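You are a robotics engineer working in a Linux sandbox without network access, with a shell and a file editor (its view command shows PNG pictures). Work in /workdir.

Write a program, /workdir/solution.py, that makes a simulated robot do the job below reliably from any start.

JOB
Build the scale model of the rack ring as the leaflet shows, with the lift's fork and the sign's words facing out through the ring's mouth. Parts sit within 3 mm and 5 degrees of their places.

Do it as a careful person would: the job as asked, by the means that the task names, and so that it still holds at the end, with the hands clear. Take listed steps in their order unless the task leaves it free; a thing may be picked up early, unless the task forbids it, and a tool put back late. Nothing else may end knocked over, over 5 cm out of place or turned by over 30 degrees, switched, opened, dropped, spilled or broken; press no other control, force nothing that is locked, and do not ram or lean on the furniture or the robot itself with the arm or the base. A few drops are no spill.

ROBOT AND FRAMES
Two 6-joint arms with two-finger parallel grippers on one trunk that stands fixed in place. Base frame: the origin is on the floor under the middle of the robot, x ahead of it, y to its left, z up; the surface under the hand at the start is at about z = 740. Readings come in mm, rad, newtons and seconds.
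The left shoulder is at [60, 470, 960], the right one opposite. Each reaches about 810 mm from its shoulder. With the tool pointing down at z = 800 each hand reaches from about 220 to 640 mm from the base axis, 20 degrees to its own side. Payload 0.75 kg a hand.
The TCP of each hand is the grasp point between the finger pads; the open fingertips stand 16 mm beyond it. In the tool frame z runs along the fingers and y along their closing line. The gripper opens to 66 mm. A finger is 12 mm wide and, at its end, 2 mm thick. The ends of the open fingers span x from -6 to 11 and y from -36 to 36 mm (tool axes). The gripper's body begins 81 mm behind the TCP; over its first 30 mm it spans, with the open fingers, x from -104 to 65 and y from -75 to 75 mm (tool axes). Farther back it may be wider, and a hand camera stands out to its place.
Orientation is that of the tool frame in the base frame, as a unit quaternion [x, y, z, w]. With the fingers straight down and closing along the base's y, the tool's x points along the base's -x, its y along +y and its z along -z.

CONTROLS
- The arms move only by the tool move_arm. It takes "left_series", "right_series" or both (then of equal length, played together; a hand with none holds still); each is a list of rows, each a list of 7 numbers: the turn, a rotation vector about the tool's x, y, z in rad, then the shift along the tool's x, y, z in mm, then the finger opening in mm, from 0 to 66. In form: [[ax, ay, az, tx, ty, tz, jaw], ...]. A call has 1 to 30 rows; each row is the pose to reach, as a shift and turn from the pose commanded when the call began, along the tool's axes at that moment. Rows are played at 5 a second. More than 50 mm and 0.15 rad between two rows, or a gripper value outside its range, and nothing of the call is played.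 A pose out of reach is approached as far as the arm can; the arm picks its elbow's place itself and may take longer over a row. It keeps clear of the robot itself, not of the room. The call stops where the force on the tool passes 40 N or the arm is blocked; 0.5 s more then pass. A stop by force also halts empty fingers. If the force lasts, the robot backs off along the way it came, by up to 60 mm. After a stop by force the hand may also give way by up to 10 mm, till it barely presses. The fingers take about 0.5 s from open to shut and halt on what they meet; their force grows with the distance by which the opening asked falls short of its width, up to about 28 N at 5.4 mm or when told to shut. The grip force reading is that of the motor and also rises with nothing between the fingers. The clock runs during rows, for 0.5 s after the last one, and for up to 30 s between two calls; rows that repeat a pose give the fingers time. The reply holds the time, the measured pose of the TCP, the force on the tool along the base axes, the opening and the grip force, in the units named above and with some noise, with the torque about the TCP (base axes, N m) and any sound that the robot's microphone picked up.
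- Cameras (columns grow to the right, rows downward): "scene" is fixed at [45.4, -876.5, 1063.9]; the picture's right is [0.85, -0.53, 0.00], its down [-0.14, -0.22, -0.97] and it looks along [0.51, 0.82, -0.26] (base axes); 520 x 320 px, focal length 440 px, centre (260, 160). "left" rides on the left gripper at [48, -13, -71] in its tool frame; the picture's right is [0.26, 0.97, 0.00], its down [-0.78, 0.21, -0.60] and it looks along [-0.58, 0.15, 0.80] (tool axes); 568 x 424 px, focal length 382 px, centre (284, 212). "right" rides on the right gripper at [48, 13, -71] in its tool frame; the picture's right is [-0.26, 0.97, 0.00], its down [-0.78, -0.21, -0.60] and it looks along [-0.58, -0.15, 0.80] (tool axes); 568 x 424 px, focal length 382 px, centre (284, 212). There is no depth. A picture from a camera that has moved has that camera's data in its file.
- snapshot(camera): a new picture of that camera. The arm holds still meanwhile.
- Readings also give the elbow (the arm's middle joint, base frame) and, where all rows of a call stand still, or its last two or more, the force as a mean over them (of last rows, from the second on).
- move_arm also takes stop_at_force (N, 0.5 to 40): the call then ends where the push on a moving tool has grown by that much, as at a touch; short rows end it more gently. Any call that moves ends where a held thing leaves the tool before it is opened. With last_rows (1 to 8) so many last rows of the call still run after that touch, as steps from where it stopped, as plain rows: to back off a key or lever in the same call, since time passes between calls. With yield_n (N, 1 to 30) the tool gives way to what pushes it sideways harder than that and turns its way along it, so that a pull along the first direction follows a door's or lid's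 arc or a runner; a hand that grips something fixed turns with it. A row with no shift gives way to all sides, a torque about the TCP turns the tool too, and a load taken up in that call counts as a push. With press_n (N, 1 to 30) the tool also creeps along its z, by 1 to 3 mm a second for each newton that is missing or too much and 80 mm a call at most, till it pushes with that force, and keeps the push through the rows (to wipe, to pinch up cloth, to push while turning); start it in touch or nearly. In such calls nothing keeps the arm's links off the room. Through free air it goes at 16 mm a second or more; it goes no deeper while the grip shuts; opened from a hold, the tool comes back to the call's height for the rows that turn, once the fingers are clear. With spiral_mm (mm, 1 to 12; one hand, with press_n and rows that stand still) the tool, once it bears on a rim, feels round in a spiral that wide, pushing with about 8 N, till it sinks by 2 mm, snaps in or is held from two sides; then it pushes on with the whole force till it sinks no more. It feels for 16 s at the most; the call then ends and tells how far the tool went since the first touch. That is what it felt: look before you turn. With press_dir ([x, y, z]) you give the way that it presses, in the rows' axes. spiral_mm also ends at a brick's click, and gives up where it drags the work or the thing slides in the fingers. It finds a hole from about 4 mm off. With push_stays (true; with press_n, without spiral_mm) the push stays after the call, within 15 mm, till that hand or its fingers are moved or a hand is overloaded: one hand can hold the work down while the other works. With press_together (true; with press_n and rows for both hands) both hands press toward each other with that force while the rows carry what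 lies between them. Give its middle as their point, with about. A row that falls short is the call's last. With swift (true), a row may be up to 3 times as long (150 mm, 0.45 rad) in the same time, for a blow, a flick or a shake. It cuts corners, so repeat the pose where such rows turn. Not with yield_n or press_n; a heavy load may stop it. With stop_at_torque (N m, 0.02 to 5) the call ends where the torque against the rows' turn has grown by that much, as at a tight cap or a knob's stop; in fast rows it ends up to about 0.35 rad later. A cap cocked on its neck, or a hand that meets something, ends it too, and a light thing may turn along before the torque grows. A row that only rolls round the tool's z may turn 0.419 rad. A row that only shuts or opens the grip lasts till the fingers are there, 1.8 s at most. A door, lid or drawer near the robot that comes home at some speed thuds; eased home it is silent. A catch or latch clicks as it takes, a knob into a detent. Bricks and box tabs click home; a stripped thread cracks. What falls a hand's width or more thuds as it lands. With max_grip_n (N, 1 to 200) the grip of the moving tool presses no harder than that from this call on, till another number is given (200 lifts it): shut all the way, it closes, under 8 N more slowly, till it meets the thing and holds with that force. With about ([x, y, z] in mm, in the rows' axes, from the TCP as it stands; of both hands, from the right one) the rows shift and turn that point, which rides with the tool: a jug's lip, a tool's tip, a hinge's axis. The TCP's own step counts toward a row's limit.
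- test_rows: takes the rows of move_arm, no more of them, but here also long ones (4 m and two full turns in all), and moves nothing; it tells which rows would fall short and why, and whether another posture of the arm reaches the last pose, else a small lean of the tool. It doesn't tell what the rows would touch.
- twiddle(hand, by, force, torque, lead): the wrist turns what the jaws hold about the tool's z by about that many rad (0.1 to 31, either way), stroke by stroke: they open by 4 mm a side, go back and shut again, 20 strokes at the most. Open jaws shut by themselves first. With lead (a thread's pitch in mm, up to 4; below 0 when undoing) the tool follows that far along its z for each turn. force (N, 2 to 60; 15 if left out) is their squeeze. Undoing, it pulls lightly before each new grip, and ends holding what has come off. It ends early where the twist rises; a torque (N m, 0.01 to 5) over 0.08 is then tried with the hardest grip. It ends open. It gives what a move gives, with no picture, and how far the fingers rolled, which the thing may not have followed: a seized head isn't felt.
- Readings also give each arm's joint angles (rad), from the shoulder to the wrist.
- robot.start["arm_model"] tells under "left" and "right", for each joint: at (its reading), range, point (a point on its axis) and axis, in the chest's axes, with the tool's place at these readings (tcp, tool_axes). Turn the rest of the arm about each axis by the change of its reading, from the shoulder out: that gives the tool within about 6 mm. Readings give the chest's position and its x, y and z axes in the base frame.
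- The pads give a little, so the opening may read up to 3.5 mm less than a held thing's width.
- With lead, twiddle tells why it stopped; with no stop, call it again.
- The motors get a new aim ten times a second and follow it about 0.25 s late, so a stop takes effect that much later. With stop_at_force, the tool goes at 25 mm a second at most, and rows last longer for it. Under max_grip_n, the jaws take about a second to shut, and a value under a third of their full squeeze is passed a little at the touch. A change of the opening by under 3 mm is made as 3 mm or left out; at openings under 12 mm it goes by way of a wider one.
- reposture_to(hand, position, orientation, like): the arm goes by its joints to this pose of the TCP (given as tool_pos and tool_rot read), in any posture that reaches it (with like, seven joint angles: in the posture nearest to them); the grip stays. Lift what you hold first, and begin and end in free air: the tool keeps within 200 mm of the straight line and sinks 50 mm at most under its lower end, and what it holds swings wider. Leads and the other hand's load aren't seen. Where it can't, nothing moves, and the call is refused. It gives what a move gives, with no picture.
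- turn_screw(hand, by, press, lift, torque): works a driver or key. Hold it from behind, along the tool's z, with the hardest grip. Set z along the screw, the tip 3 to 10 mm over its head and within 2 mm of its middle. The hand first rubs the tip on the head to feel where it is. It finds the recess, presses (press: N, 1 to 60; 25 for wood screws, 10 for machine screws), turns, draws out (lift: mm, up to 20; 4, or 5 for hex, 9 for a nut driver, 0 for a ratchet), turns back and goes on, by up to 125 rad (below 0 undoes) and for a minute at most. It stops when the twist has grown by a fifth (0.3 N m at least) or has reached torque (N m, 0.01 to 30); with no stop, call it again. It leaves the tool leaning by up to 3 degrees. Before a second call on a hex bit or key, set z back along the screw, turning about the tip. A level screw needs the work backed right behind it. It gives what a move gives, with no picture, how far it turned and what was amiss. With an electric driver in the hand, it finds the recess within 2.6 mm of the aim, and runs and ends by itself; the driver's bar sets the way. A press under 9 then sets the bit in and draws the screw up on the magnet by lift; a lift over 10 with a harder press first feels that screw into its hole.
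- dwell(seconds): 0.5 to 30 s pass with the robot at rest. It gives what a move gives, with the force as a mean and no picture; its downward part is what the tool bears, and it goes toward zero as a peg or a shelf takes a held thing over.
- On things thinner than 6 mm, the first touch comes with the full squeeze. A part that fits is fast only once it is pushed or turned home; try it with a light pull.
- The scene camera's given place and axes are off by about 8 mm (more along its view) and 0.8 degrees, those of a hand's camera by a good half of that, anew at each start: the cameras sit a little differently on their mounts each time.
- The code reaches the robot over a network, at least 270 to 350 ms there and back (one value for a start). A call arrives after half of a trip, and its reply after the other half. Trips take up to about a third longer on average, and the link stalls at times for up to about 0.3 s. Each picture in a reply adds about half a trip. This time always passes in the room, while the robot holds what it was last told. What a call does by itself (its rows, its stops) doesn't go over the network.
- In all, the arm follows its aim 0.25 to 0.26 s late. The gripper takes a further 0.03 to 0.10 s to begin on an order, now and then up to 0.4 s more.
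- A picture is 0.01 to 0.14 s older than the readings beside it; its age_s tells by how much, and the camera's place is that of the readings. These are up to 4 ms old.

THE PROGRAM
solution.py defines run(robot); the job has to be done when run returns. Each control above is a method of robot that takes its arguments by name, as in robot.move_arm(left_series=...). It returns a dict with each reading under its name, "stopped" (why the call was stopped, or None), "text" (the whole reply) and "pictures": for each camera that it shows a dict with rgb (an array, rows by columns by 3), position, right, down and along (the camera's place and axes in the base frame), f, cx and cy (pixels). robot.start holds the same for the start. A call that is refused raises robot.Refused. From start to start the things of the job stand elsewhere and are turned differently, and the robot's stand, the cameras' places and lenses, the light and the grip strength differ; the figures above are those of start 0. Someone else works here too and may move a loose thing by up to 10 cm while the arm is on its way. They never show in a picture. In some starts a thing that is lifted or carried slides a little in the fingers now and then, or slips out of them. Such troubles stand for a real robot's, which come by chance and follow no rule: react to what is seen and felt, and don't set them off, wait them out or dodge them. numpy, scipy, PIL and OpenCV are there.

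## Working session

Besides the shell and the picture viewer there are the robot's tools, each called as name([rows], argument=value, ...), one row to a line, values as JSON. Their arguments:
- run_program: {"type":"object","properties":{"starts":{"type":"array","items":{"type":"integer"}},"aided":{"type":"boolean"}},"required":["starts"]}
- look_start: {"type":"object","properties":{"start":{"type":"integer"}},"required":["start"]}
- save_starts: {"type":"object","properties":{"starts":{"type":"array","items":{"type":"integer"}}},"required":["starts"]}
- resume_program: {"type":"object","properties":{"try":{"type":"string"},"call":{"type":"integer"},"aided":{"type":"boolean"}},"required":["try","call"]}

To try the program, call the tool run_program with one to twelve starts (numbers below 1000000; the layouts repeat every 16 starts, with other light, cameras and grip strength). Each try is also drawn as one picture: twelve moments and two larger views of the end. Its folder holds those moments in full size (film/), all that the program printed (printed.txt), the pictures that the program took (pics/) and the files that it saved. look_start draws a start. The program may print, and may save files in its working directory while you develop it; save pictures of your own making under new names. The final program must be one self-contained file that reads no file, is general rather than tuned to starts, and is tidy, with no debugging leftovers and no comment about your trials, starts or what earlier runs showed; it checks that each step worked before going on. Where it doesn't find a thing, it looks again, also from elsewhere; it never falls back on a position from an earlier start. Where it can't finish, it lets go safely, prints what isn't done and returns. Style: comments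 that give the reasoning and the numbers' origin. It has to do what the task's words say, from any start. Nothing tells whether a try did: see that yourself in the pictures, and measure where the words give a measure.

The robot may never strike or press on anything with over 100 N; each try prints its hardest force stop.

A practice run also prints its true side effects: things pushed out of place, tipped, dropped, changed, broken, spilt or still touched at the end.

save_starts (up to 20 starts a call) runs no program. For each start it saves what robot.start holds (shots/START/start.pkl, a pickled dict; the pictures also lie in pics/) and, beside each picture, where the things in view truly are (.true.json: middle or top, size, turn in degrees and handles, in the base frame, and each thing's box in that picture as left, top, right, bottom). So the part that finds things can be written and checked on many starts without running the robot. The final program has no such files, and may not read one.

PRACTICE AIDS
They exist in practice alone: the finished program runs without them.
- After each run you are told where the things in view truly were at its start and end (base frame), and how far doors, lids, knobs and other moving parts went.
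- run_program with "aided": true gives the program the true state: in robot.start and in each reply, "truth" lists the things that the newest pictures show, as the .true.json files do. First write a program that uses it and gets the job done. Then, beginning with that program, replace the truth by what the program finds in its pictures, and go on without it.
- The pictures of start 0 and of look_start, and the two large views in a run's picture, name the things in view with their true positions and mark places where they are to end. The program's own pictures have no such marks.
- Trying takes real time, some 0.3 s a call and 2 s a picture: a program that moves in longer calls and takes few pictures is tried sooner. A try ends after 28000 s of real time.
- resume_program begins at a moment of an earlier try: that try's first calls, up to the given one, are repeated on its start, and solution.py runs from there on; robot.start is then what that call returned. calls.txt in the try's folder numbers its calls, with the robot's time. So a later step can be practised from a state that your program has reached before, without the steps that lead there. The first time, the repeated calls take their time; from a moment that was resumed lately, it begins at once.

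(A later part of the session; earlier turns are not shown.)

```bash
cd /workdir; cat src/g_world.py src/k_plan.py
```

```text
# ======================================================================================
# The things on the table, their places in the model, and how they may be held
# ======================================================================================

SPARE = 12.0  # the jaws open so much wider than what they take
BACK_OFF = 55.0  # how far back along its fingers a hand begins and ends a grasp
ASKEW = 20.0  # the drawback of a grasp that isn't square to the gripped faces


class Thing:
    """Something on the table. turns is the number of yaws that look alike."""

    def __init__(self, name, shape, turns=1):
        self.name, self.shape, self.outline, self.turns = name, shape, shape, turns  # a search goes by the outline
        self.T = None  # where it is taken to be; None while that isn't known
        self.floor = TABLE  # the height of what it stands on
        self.place = "board" if name == "board" else None  # the name of its place in the model
        self.base = self.seat = None  # once it is built in: what carries it, and its pose on that
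        dots = np.vstack([shape.corners, shape.P])
        self.dots = dots[np.unique(np.round(dots / 7), axis=0, return_index=True)[1]]

    def move_to(self, T):
        self.T, self.seat = T, inv(self.base.T) @ T if self.base else None

    def alike(self):
        return [turn(Z * 2 * np.pi * k / self.turns) for k in range(self.turns)]


class Part(Thing):
    """holds: (point, closing direction, width, drawback) in its own frame.

    entry: offsets from its seat, through which it is brought in; at the last one it is lined up.
    tips: two points of the features that mate; sink: how far those slide together.
    gate: how far off (as in Arm.misses) they may meet; about half of what their fit allows.
    slop: how loosely it sits in its place, as the spreads of a Var."""

    def __init__(self, name, shape, turns, holds, entry, tips, sink, gate, slop=(0.5, 0.5, 1.5, 0.9, 0.9, 0.5)):
        super().__init__(name, shape, turns)
        self.entry, self.tips = np.array(entry, float), np.array(tips, float)
        self.sink, self.gate, self.slop = sink, np.array(gate), slop
        self.grasps, self.widths, self.drawbacks = map(np.array, zip(*grasps_of(shape, holds)))
        self.steady = name not in ("mast", "sign")  # these two barely stand by themselves

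    def ways_to_close(self, grasp, width):
        """The grasps to try in turn, till the fingers feel the width that goes with one."""
        return [(grasp, width)]


def grasps_of(shape, holds):
    """Tool poses in a part's frame in which the open hand is clear of it and both fingertips will meet it.

    They lean about the closing line. Some are also askew to the gripped faces, a last resort for reach."""
    half, lean, skew = grid((0, 180), within(75, 7.5), within(21, 7)).T
    turns = spin(2, half * DEG) @ spin(1, lean * DEG) @ spin(0, skew * DEG)
    for point, closing, width, drawback in holds:
        R = np.c_[np.cross(closing, -Z), closing, -Z] @ turns
        balls, tips = hand_balls("left", width + SPARE), grid((-5, 5), (-0.5, 0.5), [3.85])
        rise = -3.85 - (R[:, 2] @ (tips * [1, width + SPARE, 1]).T).min(1)  # keeps the fingertips' lowest corner at its height
        pinch = pose(R, point + np.outer(rise, Z))
        way_in = pinch[:, None] @ shift(np.outer(np.linspace(0, -BACK_OFF, 5), Z) - PINCH)
        clear = (shape.distance(carry(way_in, balls[:, :3])) - balls[:, 3]).min((1, 2)) > 1.8
        meets = shape.distance(carry(pinch, tips * [0.8, 0.8 * width, 0.5])).reshape(-1, 2, 2).min(1).max(1) < 0
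        for k in np.flatnonzero(clear & meets):
            yield way_in[k, 0], width, drawback + (lean[k] / 40) ** 2 + ASKEW * abs(skew[k]) / 7


class Section(Part):
    """A rack section. It is held across a bay, by the bin that juts out under the cap and by the rail behind that.

    The fingertips end 4 mm under this rail, since a tip at its height slips behind it and stays hooked."""

    def __init__(self, name, colour, pin_bay=None):
        holds = [(carry(bay_frame(a), [0, PIN_RADIUS - 3.5, RACK_HEIGHT - 13]), bay_frame(a)[:3, 1], BAY_OUT - BAY_IN + 7,
                  abs(a) / 20) for a in BAYS]
        holes = at_height(arc(PEG_RADIUS, 100, 80, 1) - [0, RACK_RADIUS], 0)
        # Neighbours stand 2 mm apart, so a section comes down outside the ring and is moved in over its pegs.
        super().__init__(name, rack_shape(colour, pin_bay), 1, holds, [(0, 22, 40), (0, 22, 15), (0, 0, 13)],
                         holes, 7, (0.8, 0.8, 1, 0.7, 0.7))
        self.outline = rack_shape("grey", None)

    def ways_to_close(self, grasp, width):
        """A bay without that bin is held by its cap, with the fingertips 4 mm over the rail."""
        outward = unit((carry(grasp, PINCH) + [0, RACK_RADIUS, 0]) * [1, 1, 0])
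        return [(grasp, width), (shift(3.5 * outward + 9.5 * Z) @ grasp, width - 7)]


def make_things():
    def pair(x, y=0):
        return [(-x, y, 0), (x, y, 0)]

    things = [
        Thing("board", board_shape()),
        Thing("leaflet", leaflet_shape()),
        Thing("holder", holder_shape()),
        Part("pedestal", pedestal_shape(), 4, [((0, 0, 17), rot(Z * a * DEG) @ X, 30, 0) for a in range(0, 180, 15)],
             [(0, 0, 35), (0, 0, 13)], pair(6), 7, (1, 1, 1.2, 0.5, 0.5)),
        Part("mast", mast_shape(), 4, [((0, 0, 70), axis, 12, 0) for axis in (X, Y)],
             [(0, 0, 45), (0, 0, SOCKET_DEPTH + 6)], pair(6), SOCKET_DEPTH, (0.8, 0.8, 1, 0.7, 0.7), (2.5, 2.5, 2, 0.8, 0.8, 0.5)),
        Part("fork", fork_shape(), 1, [((0, SLEEVE_AT, 10), X, 20, 0), ((0, SLEEVE_AT, 14), Y, 20, 2), ((0, -12, 5.5), X, 26, 6)],
             [(0, 0, 78), (0, 0, 56)], pair(6, SLEEVE_AT), 50, (1, 1, 1, 0.7, 0.7), (2.5, 2.5, 2, 2.5, 2.5, 1.5)),
        Part("bin", bin_shape(), 2, [((0, 0, 12), X, 19, 0), ((0, 0, 12), Y, 29, 1)],
             [(0, 0, 35), (0, 0, 11)], pair(8), 1.3, (1.2, 1.2, 1, 0.6, 0.6), (2, 2, 2, 1.5, 1.5, 1)),
        Section("red-footed rack section", "red", 20),
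        Section("green-footed rack section", "green", -20),
        *(Section(f"plain rack section {k}", "grey") for k in (1, 2, 3)),
        Part("tie beam", beam_shape(), 2, [((x, 0, 6), Y, 22, abs(x) / 50) for x in (0, -25, 25, -50, 50)],
             [(0, 0, 40), (0, 0, 18)], pair(67.55), 11, (1, 0.7, 0.35, 0.4, 0.4)),
        Part("sign", sign_shape(), 1, [((x, 0, 21), Y, 3, abs(x) / 25) for x in (0, -25, 25)],
             [(0, 0, 35), (0, 0, SLOT_DEPTH + 6)], pair(40), SLOT_DEPTH, (1, 1, 0.35, 0.5, 0.3))]
    return {thing.name: thing for thing in things}


# The places in the leaflet's order, each with the places of what it rests on.
STEPS = {"pedestal": ["board"], "mast": ["pedestal"], "fork": ["mast"], "bin": ["fork"],
         "right": ["board"], "back": ["board"], "left": ["board"], "red": ["board"], "green": ["board"],
         "tie beam": ["red", "green"], "sign": ["tie beam"]}


def seat_of(place):
    """The pose on the board that belongs to a place."""
    mast = DECK + 26 - SOCKET_DEPTH
    across = PIN_RADIUS * np.sin(-50 * DEG)  # the top pins stand 50 degrees round from the board's x
    if place in FIELDS:
        return flat(0, 0, DECK, (FIELDS[place] - 90) * DEG) @ shift(0, RACK_RADIUS, 0)
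    return shift({"board": (0, 0, 0), "pedestal": (0, 0, DECK), "mast": (0, 0, mast),
                  "fork": (0, -SLEEVE_AT, mast + COLLAR_TOP),
                  "bin": (0, TRAY_AT - SLEEVE_AT, mast + COLLAR_TOP + TRAY_FLOOR),
                  "tie beam": (0, across, DECK + RACK_HEIGHT),
                  "sign": (0, across, DECK + RACK_HEIGHT + 9 - SLOT_DEPTH)}[place])


def stand_shape():
    """The robot's own slab and the columns under its shoulders."""
    s = Shape(1e3)
    s.prism(rect(-500, 172, -620, 620), 770, 835)
    for at in SHOULDER.values():
        s.prism(circle(75, 8) + at[:2], 835, 920)
    return s.done()


STAND = stand_shape()
FAR = 60.0  # gaps wider than this are all alike


def arm_balls(side, Q, jaw):
    """Centres and radii of the balls that stand for an arm and its hand, in each of the postures."""
    _, points, T = links(side, Q)
    hand = hand_balls(side, jaw)
    shoulder, elbow, wrist = (points[:, k, None] for k in (1, 2, 3))
    u = np.linspace(0, 1, 7)[:-1, None]
    limbs = np.concatenate([elbow + u * (wrist - elbow), elbow + u[1:4] * (shoulder - elbow)], 1)
    return np.concatenate([carry(T, hand[:, :3]), limbs], 1), np.r_[hand[:, 3], [42] * 9], T


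def gaps_to(shape, T, centres, radii):
    """Per posture, the least gap between its balls and a shape that stands at T."""
    local = carry(inv(T), centres)
    low, high = shape.corners.min(0), shape.corners.max(0)
    near = np.maximum(low - local, local - high).max(-1) - radii < FAR
    gaps = np.full(near.shape, FAR)
    if near.any():
        gaps[near] = shape.distance(local[near]) - np.broadcast_to(radii, near.shape)[near]
    return np.minimum(gaps.min(-1), FAR)


def clearance(side, Q, jaw, things, load=None, other=None, table=True):
    """Per posture, the least gap (mm) to the table, the stand, the things and the other arm's balls.

    load is a held thing's points in the tool's frame."""
    centres, radii, T = arm_balls(side, np.atleast_2d(Q), jaw)
    if load is not None:
        centres, radii = np.concatenate([centres, carry(T, load)], 1), np.r_[radii, np.zeros(len(load))]
    gaps = np.full(len(centres), FAR)
    if table:
        gaps = np.minimum((centres[..., 2] - radii).min(1) - TABLE, gaps_to(STAND, np.eye(4), centres, radii + 10))
    for thing in things:
        gaps = np.minimum(gaps, gaps_to(thing.shape, thing.T, centres, radii))
    if other is not None:
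        for size in np.unique(other[1]):
            apart = cKDTree(other[0][other[1] == size]).query(centres, distance_upper_bound=size + 42 + FAR)[0]
            gaps = np.minimum(gaps, (apart - radii).min(1) - size)
    return gaps


# ======================================================================================
# Choosing an arm and a grasp, and a spot to change them where no grasp serves from start to finish
# ======================================================================================

LIFT = 45.0
DETOUR = 5.0  # setting a part down and taking it anew costs as much as so much awkwardness
Move = collections.namedtuple("Move", "cost part arm grasp width spot alike", defaults=[None] * 6)


def cheapest(moves):
    return min(moves, key=lambda move: move.cost, default=Move(np.inf))


def way_down(part, T, seated):
    """The poses that a part passes through on its way down to T, or up from it."""
    offsets = np.vstack([part.entry if seated else Z * LIFT, np.zeros(3)])
    return T[..., None, :, :] @ shift(offsets)


def hand_postures(arm, way, grasps):
    """Postures by stage and grasp: along a part's way down, and with the empty hand backing off from it."""
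    tools = way[..., None, :, :] @ grasps
    backed = tools[..., -1:, :, :, :] @ shift(np.outer([0.3, 0.6, 1], -BACK_OFF * Z))[:, None]
    return inverse(arm.side, np.concatenate([tools, backed], -4))


def stretch(Q, fine=False):
    """Per grasp, the awkwardness of coming near the joints' limits, and of working with a straight elbow.

    Commands reach the motors in steps of about 1 mm, which jolt a straight arm's joints the most."""
    free, jolt = slack(Q).min(-2), 0.58 / np.sin((Q[..., -4, :, 2] - 0.2) / 2)
    limits = ((0.25 - free).clip(0) / 0.2) ** 2 + 300 * (0.02 - free).clip(0)
    return np.where(free > -0.02, limits + (0.8 if fine else 0.25) * (jolt ** 2 - 1).clip(0), np.inf)


class Planner(Lookout):
    def awkwardness(self, part, T, seated, grasps, widths, wanted=None):
        """Per arm and grasp, the cost of holding a part at T; infinite where it can't be done."""
        on_board = seated or T[2, 3] > TABLE + DECK - 3
        near = [thing for thing in self.obstacles(part) if not (on_board and thing is self.board)]
        way, costs = way_down(part, T, seated), []
        if seated and any(gaps_to(thing.shape, thing.T, carry(way, part.dots), 0).min() < 3 for thing in near if not thing.base):
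            return np.full((2, len(grasps)), np.inf)
        for k, arm in enumerate(self.arms):
            Q = hand_postures(arm, way, grasps)
            cost = stretch(Q, seated) + (0 if wanted is None else np.where(np.isfinite(wanted[k]), 0, np.inf))
            for width in np.unique(widths):
                some = np.flatnonzero(np.isfinite(cost) & (widths == width))
                if len(some):
                    postures = Q[:, some].reshape(-1, 6)
                    room, low = (clearance(arm.side, postures, width + SPARE, things, table=table).reshape(len(Q), -1).min(0)
                                 for things, table in ((near, False), ([self.board], True)))
                    cost[some] += np.where((room > 2.5) & (low > 0.8), ((12 - room).clip(0) / 6) ** 2, np.inf)
            costs.append(cost)
        return np.array(costs)

    def spots(self, part):
        """Free places to stand a part on: the table, or the board between its pegs."""
        rows = grid(np.arange(*TABLE_AREA[:2], 20), np.arange(*TABLE_AREA[2:], 20), np.arange(0, 360 / part.turns, 15) * DEG)
        rows = rows[self.rng.random(len(rows)) < np.where(norm(rows[:, :2] - self.board.T[:2, 3]) < 150, 1, 0.12)]
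        T = pose(spin(2, rows[:, 2]), at_height(rows[:, :2], TABLE))
        foot = part.dots[part.dots[:, 2] < 5][::2]
        on_board = np.abs(carry(inv(self.board.T) @ T, 0.6 * foot)[..., :2]).max((1, 2)) < 135
        on_table = (carry(T, foot)[..., :2] @ self.table_top[:, :2].T + self.table_top[:, 2]).max((1, 2)) < 0
        on_table &= gaps_to(self.board.shape, self.board.T, carry(T, foot), 0) > 15
        studs = carry(self.board.T, at_height(np.vstack([PEGS, square(8)]), 1.5))
        on_board &= part.shape.distance(carry(inv(T), studs)).min(1) > 9
        T[on_board, 2, 3] += DECK
        T = T[on_board | on_table]
        for thing in self.obstacles(part, self.board):
            T = T[gaps_to(thing.shape, thing.T, carry(T, part.dots[::2]), 0) > 12]
        return T

    def plan(self, part):
        """The next move toward the part's place: its cost, the arm, the grasp and its width, and where it leads.

        That is a spot or, in the part's own frame, the one of its alike turns that is to lie on its seat."""
        move = self.plan_among(part, part.drawbacks < ASKEW)
        return move if move.cost < ASKEW else self.plan_among(part, part.drawbacks < np.inf)

    def choices(self, part, allowed):
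        """Grasps, their widths and drawbacks, and per arm the cost of beginning with each. A present hold comes first."""
        grasps, widths, drawbacks = part.grasps[allowed], part.widths[allowed], part.drawbacks[allowed]
        holder = self.holder_of(part)
        if not holder:
            return grasps, widths, drawbacks, drawbacks + self.awkwardness(part, part.T, bool(part.base), grasps, widths)
        first = np.full((2, len(grasps) + 1), np.inf)
        first[self.arms.index(holder), 0] = 0
        return np.r_[[inv(holder.hold)], grasps], np.r_[holder.span, widths], np.r_[0, drawbacks], first

    def plan_among(self, part, allowed):
        grasps, widths, drawbacks, first = self.choices(part, allowed)
        seat, turns = self.board.T @ seat_of(part.place), part.alike()
        ends = np.array([self.awkwardness(part, seat @ inv(alike), True, grasps, widths) for alike in turns])
        ends[..., drawbacks >= ASKEW] += ASKEW  # such a hold may yet twist, so it is better changed before fine work
        way, k, g = np.unravel_index((first + ends).argmin(), ends.shape)
        best = Move((first + ends).min(), part, self.arms[k], grasps[g], widths[g], None, turns[way])
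        toll = DETOUR * (1 if part.steady else 6)
        if best.cost > toll + 1:
            last = drawbacks + ends.min(0) + toll
            last[:, :bool(self.holder_of(part))] = np.inf
            best = cheapest([best, *self.detours(part, self.spots(part), grasps, widths, first, last)])
        return best

    def detours(self, part, spots, grasps, widths, first, last):
        """Moves to the spots where one of the first grasps can hand over to one of the last."""
        hope = np.zeros(len(spots))
        for costs in (first, last):
            least = np.full(len(spots), np.inf)
            for arm, cost in zip(self.arms, costs):
                some = np.argsort(cost)[:min(24, np.isfinite(cost).sum())]
                for g in some:
                    Q = hand_postures(arm, way_down(part, spots, False), grasps[g:g + 1])
                    least = np.minimum(least, cost[g] + stretch(Q)[:, 0])
            spots, hope = spots[np.isfinite(least)], (hope + least)[np.isfinite(least)]
        best = np.inf
        for s in np.argsort(hope + self.rng.uniform(0, 1, len(hope)))[:150]:
            if hope[s] < best - 0.5:
                here = self.awkwardness(part, spots[s], False, grasps, widths, np.minimum(first, last))
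                k, g = np.unravel_index((first + here).argmin(), first.shape)
                cost = (first + here).min() + (last + here).min()
                best = min(best, cost)
                yield Move(cost, part, self.arms[k], grasps[g], widths[g], spots[s])

    def aside(self, part, spots):
        """The move that stands a part on one of these spots, where it can be taken again."""
        grasps, widths, drawbacks, first = self.choices(part, part.drawbacks < ASKEW)
        return cheapest(self.detours(part, spots, grasps, widths, first, np.tile(drawbacks, (2, 1))))

    def clearing(self, part):
        """Where a loose part is in this one's way, the move that stands it elsewhere on the table."""
        loose = [thing for thing in self.obstacles(part) if isinstance(thing, Part) and not thing.base and thing.steady]
        for other in loose:
            T, other.T = other.T, None
            move = self.plan(part)
            other.T = T
            if np.isfinite(move.cost):
                poses = np.array([part.T, self.board.T @ seat_of(part.place) if move.spot is None else move.spot])
                taken = np.vstack([carry(poses, part.dots).reshape(-1, 3), carry(poses[0] @ move.grasp, np.outer(range(-400, 0, 20), Z))])
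                spots = self.spots(other)
                yield self.aside(other, spots[(spots[:, 2, 3] == TABLE) & (cKDTree(taken[:, :2]).query(spots[:, :2, 3])[0] > 170)])
```

```bash
cd /workdir; cat src/d_parts.py src/i_bench.py
```

```text
# ======================================================================================
# The kit. Outer sizes are nominal, details are measured from close-up pictures (to about 0.1 mm).
# Each part's origin is the middle of its underside. The ring's mouth is the board's -y.
# ======================================================================================

DECK = 12.0  # the board's top above the table
FIELDS = {"green": -30, "right": 30, "back": 90, "left": 150, "red": 210}  # degrees round the stud
PEG_RADIUS, PIN_RADIUS = 119.45, 105.2  # of the circles that pegs and top pins stand on
PEGS = np.vstack([arc(PEG_RADIUS, a - 10, a + 10, 1) for a in FIELDS.values()])
RACK_RADIUS, RACK_HEIGHT = 100.7, 108.0  # ring's centre to a section's origin; top of its caps
BAYS, BAY_IN, BAY_OUT = (-20, 0, 20), 93.0, 117.4
SOCKET_DEPTH, COLLAR_TOP, SLEEVE_AT, TRAY_AT, TRAY_FLOOR, SLOT_DEPTH = 15.0, 38.0, 22.1, -14.0, 3.0, 6.8
HOLDER_PLATE, HOLDER_SIGN_AT = 4.0, 62.0


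def board_shape():
    s = Shape(4.0)
    s.prism(square(280), 2, DECK, (0.2, 0.3, 1))
    for name, a in FIELDS.items():
        outer, inner = (at_height(arc(r, a - 29.06, a + 29.06, 8), DECK) for r in (132.45, 80.07))
        s.curve(outer)
        s.curve(inner)
        s.line(outer[0], inner[0])
        s.line(outer[-1], inner[-1])
        if name in ("red", "green"):
            s.patch(name, at_height(arc(100, a - 22, a + 22, 5), DECK))
    s.spacing = 1.5
    for at in PEGS:
        s.prism(at + circle(2.42, 12), DECK, DECK + 6, (0.5, 0.5, 0), rounded=True)
    s.prism(square(11.8), DECK, DECK + 5.3, (1, 0.5, 0.5))
    s.prism(square(11.8), DECK + 5.3, DECK + 7.05, (0, 0, 1), top=square(10.3))
    return s.done()


def bay_frame(angle):
    """A frame at the ring's centre, seen from a rack section, whose y runs through this bay."""
    return shift(0, -RACK_RADIUS, 0) @ turn(Z * angle * DEG)


@functools.cache
def rack_shape(colour, pin_bay=None):
    s = Shape(2.0)
    outer, inner = (arc(r, 90 - 29.35, 90 + 29.35, 6) - [0, RACK_RADIUS] for r in (128.4, 84.0))
    for k in (0, 2, 4):
        s.prism(np.r_[outer[k:k + 3], inner[k:k + 3:2]], 0, 2.8, (0, 0, 0))
    for z, weight in ((2.8, 1), (0, 0.3)):
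        s.curve(at_height(outer, z), weight)
        s.curve(at_height(inner, z), weight)
        for k in (0, -1):
            s.line(np.r_[outer[k], z], np.r_[inner[k], z], weight)
    for at in arc(PEG_RADIUS, 80, 100, 1) - [0, RACK_RADIUS]:
        s.loop(at_height(at + circle(2.8, 12), 2.8), 0.5)
    for a in BAYS:
        s.prism(rect(-15.25, 15.25, BAY_IN, BAY_OUT), 2.8, RACK_HEIGHT, (0, 0.4, 1), place=bay_frame(a))
        s.prism(rect(-10, 10, BAY_IN - 8, BAY_IN), 8, 103, (0, 0, 0), place=bay_frame(a))  # bins jut out here
        s.patch("pale", carry(bay_frame(a), grid((-9, 9), (99, 111), [RACK_HEIGHT])))
    if pin_bay:
        s.spacing, at = 1.2, bay_frame(pin_bay) @ shift(0, PIN_RADIUS, 0)
        s.prism(circle(1.88, 12), RACK_HEIGHT, RACK_HEIGHT + 10, (1, 1, 0), place=at, rounded=True)
    rim = np.r_[arc(123.5, 64, 74, 2), arc(123.5, 86, 94, 2), arc(123.5, 106, 116, 2), arc(88, 65, 115, 6)]
    s.patch(colour, at_height(rim - [0, RACK_RADIUS], 2.8))
    return s.done()


def pedestal_shape():
    s = Shape(1.2)
    s.prism(circle(21), 0, 2.8, (0.3, 0, 1))
    s.prism(circle(14.9), 2.8, 26.1, (0.3, 1, 1), rounded=True)
    s.loop(at_height(square(12.25), 26.1))
    s.patch("pale", at_height(circle(11.5, 8), 26.1))
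    return s.done()


def mast_shape():
    s = Shape(1.2)
    s.prism(square(8.2), 0, 3, (0.5, 0.5, 0.5), top=square(12.2))
    s.prism(square(12.2), 3, 34.5, (0, 1, 0))
    s.prism(square(18.05), 34.5, 37.8, (1, 0.5, 1))
    s.prism(square(12.2), 37.8, 85, (0.5, 1, 1))
    s.prism(square(12.2), 85, 88, (0, 0.3, 0.7), top=square(8.2))
    return s.done()


def fork_shape():
    s = Shape(1.2)
    s.prism(square(19.8) + [0, SLEEVE_AT], 0, 18, (0.6, 1, 1))
    s.loop(at_height(square(12.5) + [0, SLEEVE_AT], 18))
    s.prism(rect(-13, 13, 4, 12.1), 0, 2.8, (0.5, 0, 1))
    s.prism(rect(-13, 13, -32, 4), 0, 7.55, (0.6, 0.6, 1))
    s.loop(at_height(rect(-10.75, 10.75, -29.75, 1.75), 7.55))
    s.patch("orange", grid((-5, 5), (-22, -14, -6), [7.6]))
    return s.done()


def bin_shape():
    s = Shape(1.2)
    s.prism(rect(-8.5, 8.5, -13.6, 13.6), 0, 16.4, top=rect(-9.95, 9.95, -15, 15), rounded=True)
    s.loop(at_height(rect(-8.4, 8.4, -13.45, 13.45), 16.4), 0.5)
    s.patch("blue", grid((-5, 5), (-9, 0, 9), [16.5]))
    return s.done()


def beam_shape():
    s = Shape(2.0)
    s.prism(rect(-75.5, 75.5, -11.05, 11.05), 0, 8.9, (0.6, 0.6, 1))
    s.loop(at_height(rect(-40.85, 40.85, -1.87, 1.87), 8.9))
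    s.spacing = 1.0
    for x in (-67.55, 67.55):
        s.loop(at_height(circle(2.78, 12) + [x, 0], 8.9))
    s.patch("pale", grid((-55, -25, 25, 55), (-6.5, 6.5), [8.9]))
    return s.done()


def sign_shape():
    """The words are on the -y face."""
    s = Shape(1.5)
    s.prism(rect(-40, 40, -1.48, 1.48), 0, 31.9)
    return s.done()


def holder_shape():
    """The screwed-down plate that holds the mast (at its origin) and the sign."""
    s = Shape(3.0)
    s.prism(rect(-49.9, 49.9, -16.8, 73), 0, HOLDER_PLATE, (0.3, 0, 1))
    s.prism(square(21.7), HOLDER_PLATE, 17.6)
    s.prism(rect(-34.7, 34.7, -6.75, 6.75) + [0, HOLDER_SIGN_AT], HOLDER_PLATE, 11.2, (0.5, 0.5, 0.5))
    s.patch("dark", grid((-30, 30), (-8, 12, 42), [HOLDER_PLATE]))
    return s.done()


def leaflet_shape():
    """A card that leans back at 60 degrees. A fit may take its printed frame for its edge, hence the plumper body."""
    s = Shape(8.0, 12)
    side = np.array([[-96.5, 0], [96.5, 0], [56.5, 265]])
    s.body(*(np.c_[[x] * 3, side + [[-10, 0], [0, 0], [-5, 8]]] for x in (-218, 218)), (0, 0, 0))
    s.loop(np.array([[-210, *side[0]], [210, *side[0]], [210, *side[2]], [-210, *side[2]]]))
    return s.done()


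# ======================================================================================
# The hand, in the tool's frame: outer sizes from the task, the rest measured from pictures
# ======================================================================================

PINCH = np.array([3.5, 0, 11.0])  # middle of the patch where the fingertips bear on a thing


def finger_shape(sign):
    """The finger on the side of that sign, as it stands with the jaws shut."""
    def ring(z, x0, x1, y0, y1):
        return at_height(rect(x0, x1, y0, y1) * [1, sign], z)

    s = Shape(1.5)
    tip, middle = ring(14.85, -1.17, 8.84, -0.05, 1.58), ring(-30, -17.0, 17.3, 4.96, 22.98)
    middle[0, 1] = 4.35 * sign
    s.body(tip, middle, (0, 0, 0))
    for a, b, weight in ((tip[0], tip[1], 1), (tip[0], middle[0], 1), (tip[1], middle[1], 0.5), (tip[2], middle[2], 1)):
        s.line(a, b, weight)
    s.body(middle, ring(-60, -27.5, 21, 7.8, 28), (0, 0, 0))
    s.body(ring(-60, -27.5, 21, 7.8, 28), ring(-81, -20, 20, 7.5, 28), (0, 0, 0))
    knuckle = circle(10, 12) + [16.7, -48]
    s.body(*(np.c_[knuckle[:, 0], [y * sign] * 12, knuckle[:, 1]] for y in (7.2, 28)), (0, 0, 0))
    return s.done()


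def palm_shape(side):
    s = Shape(50.0)
    s.prism(rect(-24, 24, -75, 75), -101, -76)
    s.prism(rect(-28, 28, -25, 25), -215, -101)
    s.prism(rect(-105, -40, -23, 23), -135, -102)
    s.prism(square(20) + [54, 15 * SENSE[side]], -90, -70)
    return s.done()


def hand_balls(side, jaw):
    """The hand as balls (x, y, z, radius), for keeping clear of things."""
    finger = [(x, y, z, r) for z, y, r, xs in (
        (13.6, 1, 1.6, (0.3, 3.8, 7.3)), (10, 2.2, 2.3, (-0.6, 3.5, 7.6)), (5, 3.6, 3.3, (-1.5, 3, 7.5)),
        (-1, 5.4, 4.5, (-2.5, 2.5, 7.5)), (-8, 7.5, 6, (-4, 2, 8)), (-17, 10, 8, (-6, 1, 8)),
        (-28, 13.5, 10.5, (-8, 0, 8)), (-43, 17, 12, (-11, 2, 16)), (-57, 18, 13, (-16, 0, 14)),
        (-73, 18, 14, (-10, 10))) for x in xs]
    finger = np.array(finger) + [0, jaw / 2, 0, 0]
    rail = grid((-9, 9), np.linspace(-63, 63, 7), [-90], [18])
    rest = [(54, 15 * SENSE[side], -80, 15), (34, 9 * SENSE[side], -86, 10), (-42, 0, -118, 18)]
    return np.vstack([finger, finger * [1, -1, 1, 1], rail, rest, grid((-66, -88), (-9, 9), [-118], [22]),
                      grid([0], [0], (-130, -165, -200), [38])])


FINGERS = {sign: finger_shape(sign) for sign in (1, -1)}
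PALMS = {side: palm_shape(side) for side in SHOULDER}


# ======================================================================================
# Getting about the bench
# ======================================================================================

MARGIN = 24.0  # mm kept clear in quick moves: sag, trailing and cut corners take up to about 15
POINTING_DOWN = pose(np.diag([-1.0, 1, -1]))


class NoWay(Trouble):
    """No clear route was found, so nothing has moved."""


def keep_out(outline, height):
    """A block of space that may hold something that hasn't been seen."""
    shape = Shape(1e3)
    shape.prism(outline, 0, height)
    block = Thing("unseen", shape.done())
    block.T = shift(0, 0, TABLE)
    return block


class Bench:
    def __init__(self, robot):
        self.robot, self.things = robot, make_things()
        self.board = self.things["board"]
        self.filled = {"board": self.board}  # place: the part that has been put there
        self.arms = [Arm(robot, side) for side in SHOULDER]
        self.rng = np.random.default_rng(0)
        self.lost = {}  # thing: where it was last, and a block over all the room that it may now take up
        # No part is over 120 mm high; the leaflet, 265 mm high, stands at the back.
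        self.unseen = [keep_out(rect(150, 1200, -900, 900), 135), keep_out(rect(600, 1200, -900, 900), 280)]

    def other(self, arm):
        return self.arms[arm is self.arms[0]]

    def holder_of(self, thing):
        return next((arm for arm in self.arms if arm.load is thing), None)

    def known(self):
        return [thing for thing in self.things.values() if thing.T is not None]

    def obstacles(self, *but):
        return [thing for thing in self.known() if thing not in but] + self.unseen + [block for _, block in self.lost.values()]

    def balls(self, arm, Q=None):
        """An arm as an obstacle, swollen because the robot keeps its own distance from itself."""
        centres, radii, _ = arm_balls(arm.side, np.atleast_2d(arm.posture() if Q is None else Q), arm.jaw)
        return centres.reshape(-1, 3), np.tile(np.ceil(radii / 15) * 15 + 15, len(centres))

    def gaps(self, arm, Q, jaw, balls):
        load = carry(arm.hold, arm.load.dots) if arm.load else None
        return clearance(arm.side, Q, jaw, self.obstacles(arm.load), load, balls)

    def leg(self, arm, a, b):
        """Postures from a to b, straight in the joints; the wrist keeps a load upright where it can."""
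        length = max(span(*forward(arm.side, np.array([a, b]))), 450 * np.abs(a - b).max())
        Q = np.linspace(a, b, 3 + int(length / 14))
        if arm.load:
            T = forward(arm.side, Q)
            up = (T @ arm.hold)[:, :3, 2]
            wanted = unit(np.linspace(up[0], up[-1], len(Q)))
            turns = unit(np.cross(up, wanted)) * np.arccos((up * wanted).sum(1).clip(-1, 1))[:, None]
            R = Rotation.from_rotvec(turns).as_matrix() @ T[:, :3, :3]
            level = inverse(arm.side, pose(R, wrist_of(T) + WRIST_TO_TCP * R[..., 2]))
            if slack(level).min() > -0.06 and np.abs(np.diff(level, axis=0)).max() < 0.2:
                return level
        return Q

    def vias(self, arm, ends, scatter):
        """Postures to pass through: raised along the direct way, drawn back from its ends, and so many at random."""
        direct = self.leg(arm, *ends)
        bases = forward(arm.side, direct[np.linspace(0, len(direct) - 1, 4).astype(int)])
        raised = [shift(Z * up + back * unit((SHOULDER[arm.side] - T[:3, 3]) * [1, 1, 0])) @ T
                  for T in bases for up, back in ((45, 0), (90, 0), (140, 20), (200, 50), (90, 90), (170, 140), (30, 70))]
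        backed = [shift(Z * up) @ T @ shift(-back * Z) for T in bases[[0, -1]] for back in (40, 100) for up in (0, 40)]
        random = self.rng.choice(ends, scatter) + self.rng.normal(size=(scatter, 6)) * self.rng.uniform(0.05, 0.4, (scatter, 1))
        Q = np.vstack([inverse(arm.side, np.array(raised + backed)), random, self.home(arm)])
        return Q[slack(Q) > 0]

    def route(self, arm, goal, jaw, margin):
        """The shortest clear chain of legs; None if there is none."""
        ends, balls = np.array([arm.posture(), goal]), self.balls(self.other(arm))
        poses, room = forward(arm.side, ends), self.gaps(arm, ends, jaw, balls)

        def clear(Q):  # near the ends, where it is slow, the way may be as narrow as they are
            need = (room - 2 + (margin / 54) ** 2 * span(forward(arm.side, Q)[:, None], poses)).min(1)
            return self.gaps(arm, Q, jaw, balls) >= np.minimum(need, margin)

        vias = self.vias(arm, ends, 0 if margin == MARGIN else 120)
        nodes = np.vstack([ends, vias[clear(vias)]])
        T = forward(arm.side, nodes)
        cost = np.maximum(span(T[:, None], T), LEVER * np.abs(nodes[:, None] - nodes).max(-1)) + 120  # a stop's worth
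        legs = {}
        for _ in range(150):
            length, before = shortest_path(cost, indices=0, return_predecessors=True)
            if not np.isfinite(length[1]):
                break
            chain = [1]
            while chain[0]:
                chain.insert(0, before[chain[0]])
            for i, j in zip(chain, chain[1:]):
                if (i, j) not in legs:
                    legs[i, j] = self.leg(arm, nodes[i], nodes[j])
                    if not clear(legs[i, j]).all():
                        cost[i, j] = np.inf
                        break
            else:
                return [legs[step] for step in zip(chain, chain[1:])]
        return None

    def home(self, arm):
        """High over the arm's own side, out of the other's way."""
        return inverse(arm.side, shift(330, 0.85 * SHOULDER[arm.side][1], 1010) @ POINTING_DOWN)

    def travel(self, arm, goal, jaw=None, may_park=True):
        """Go to a posture, slowly where only a narrow way is found. The jaws shut at the start, or open at the end."""
        jaw, other = arm.jaw if jaw is None or arm.load else jaw, self.other(arm)
        narrow = min(jaw, arm.jaw)
        if may_park and clearance(arm.side, goal, jaw, [], other=self.balls(other), table=False)[0] < 0.5 * MARGIN:
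            self.park(other)
        for margin, pace in ((MARGIN, 30 if arm.load else 37), (MARGIN / 2, 14)):
            legs = self.route(arm, goal, arm.width if arm.load else narrow, margin)
            if legs is None and may_park and self.park(other):
                legs = self.route(arm, goal, arm.width if arm.load else narrow, margin)
            if legs:
                Q = np.vstack([np.vstack([timed(arm.side, leg, pace), leg[-1]]) for leg in legs])
                return arm.play(Q, np.where(np.arange(len(Q)) < len(Q) - 3, narrow, jaw))
        raise NoWay(f"no clear way for the {arm.side} arm")

    def park(self, arm):
        """Send an arm home; True if it had to move for that."""
        away = np.abs(arm.posture() - self.home(arm)).max() > 0.1
        if away:
            self.travel(arm, self.home(arm), may_park=False)
        return away

    def viewpoints(self, arm, target, distance, steepness, balls=None, most=150):
        """Clear postures that aim the arm's camera at a point, from within these distances and angles."""
        around, roll = self.rng.uniform(0, 2 * np.pi, (2, 4000))
        R = spin(2, around) @ spin(1, (90 + self.rng.uniform(*steepness, 4000)) * DEG) @ spin(2, roll)
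        Q = inverse(arm.side, pose(R, target - self.rng.uniform(*distance, (4000, 1)) * R[..., 2]) @ inv(arm.mount))
        Q = Q[slack(Q) > 0.06][:4 * most]
        return Q[self.gaps(arm, Q, OPEN, balls) > MARGIN + 2][:most] if len(Q) else Q
```

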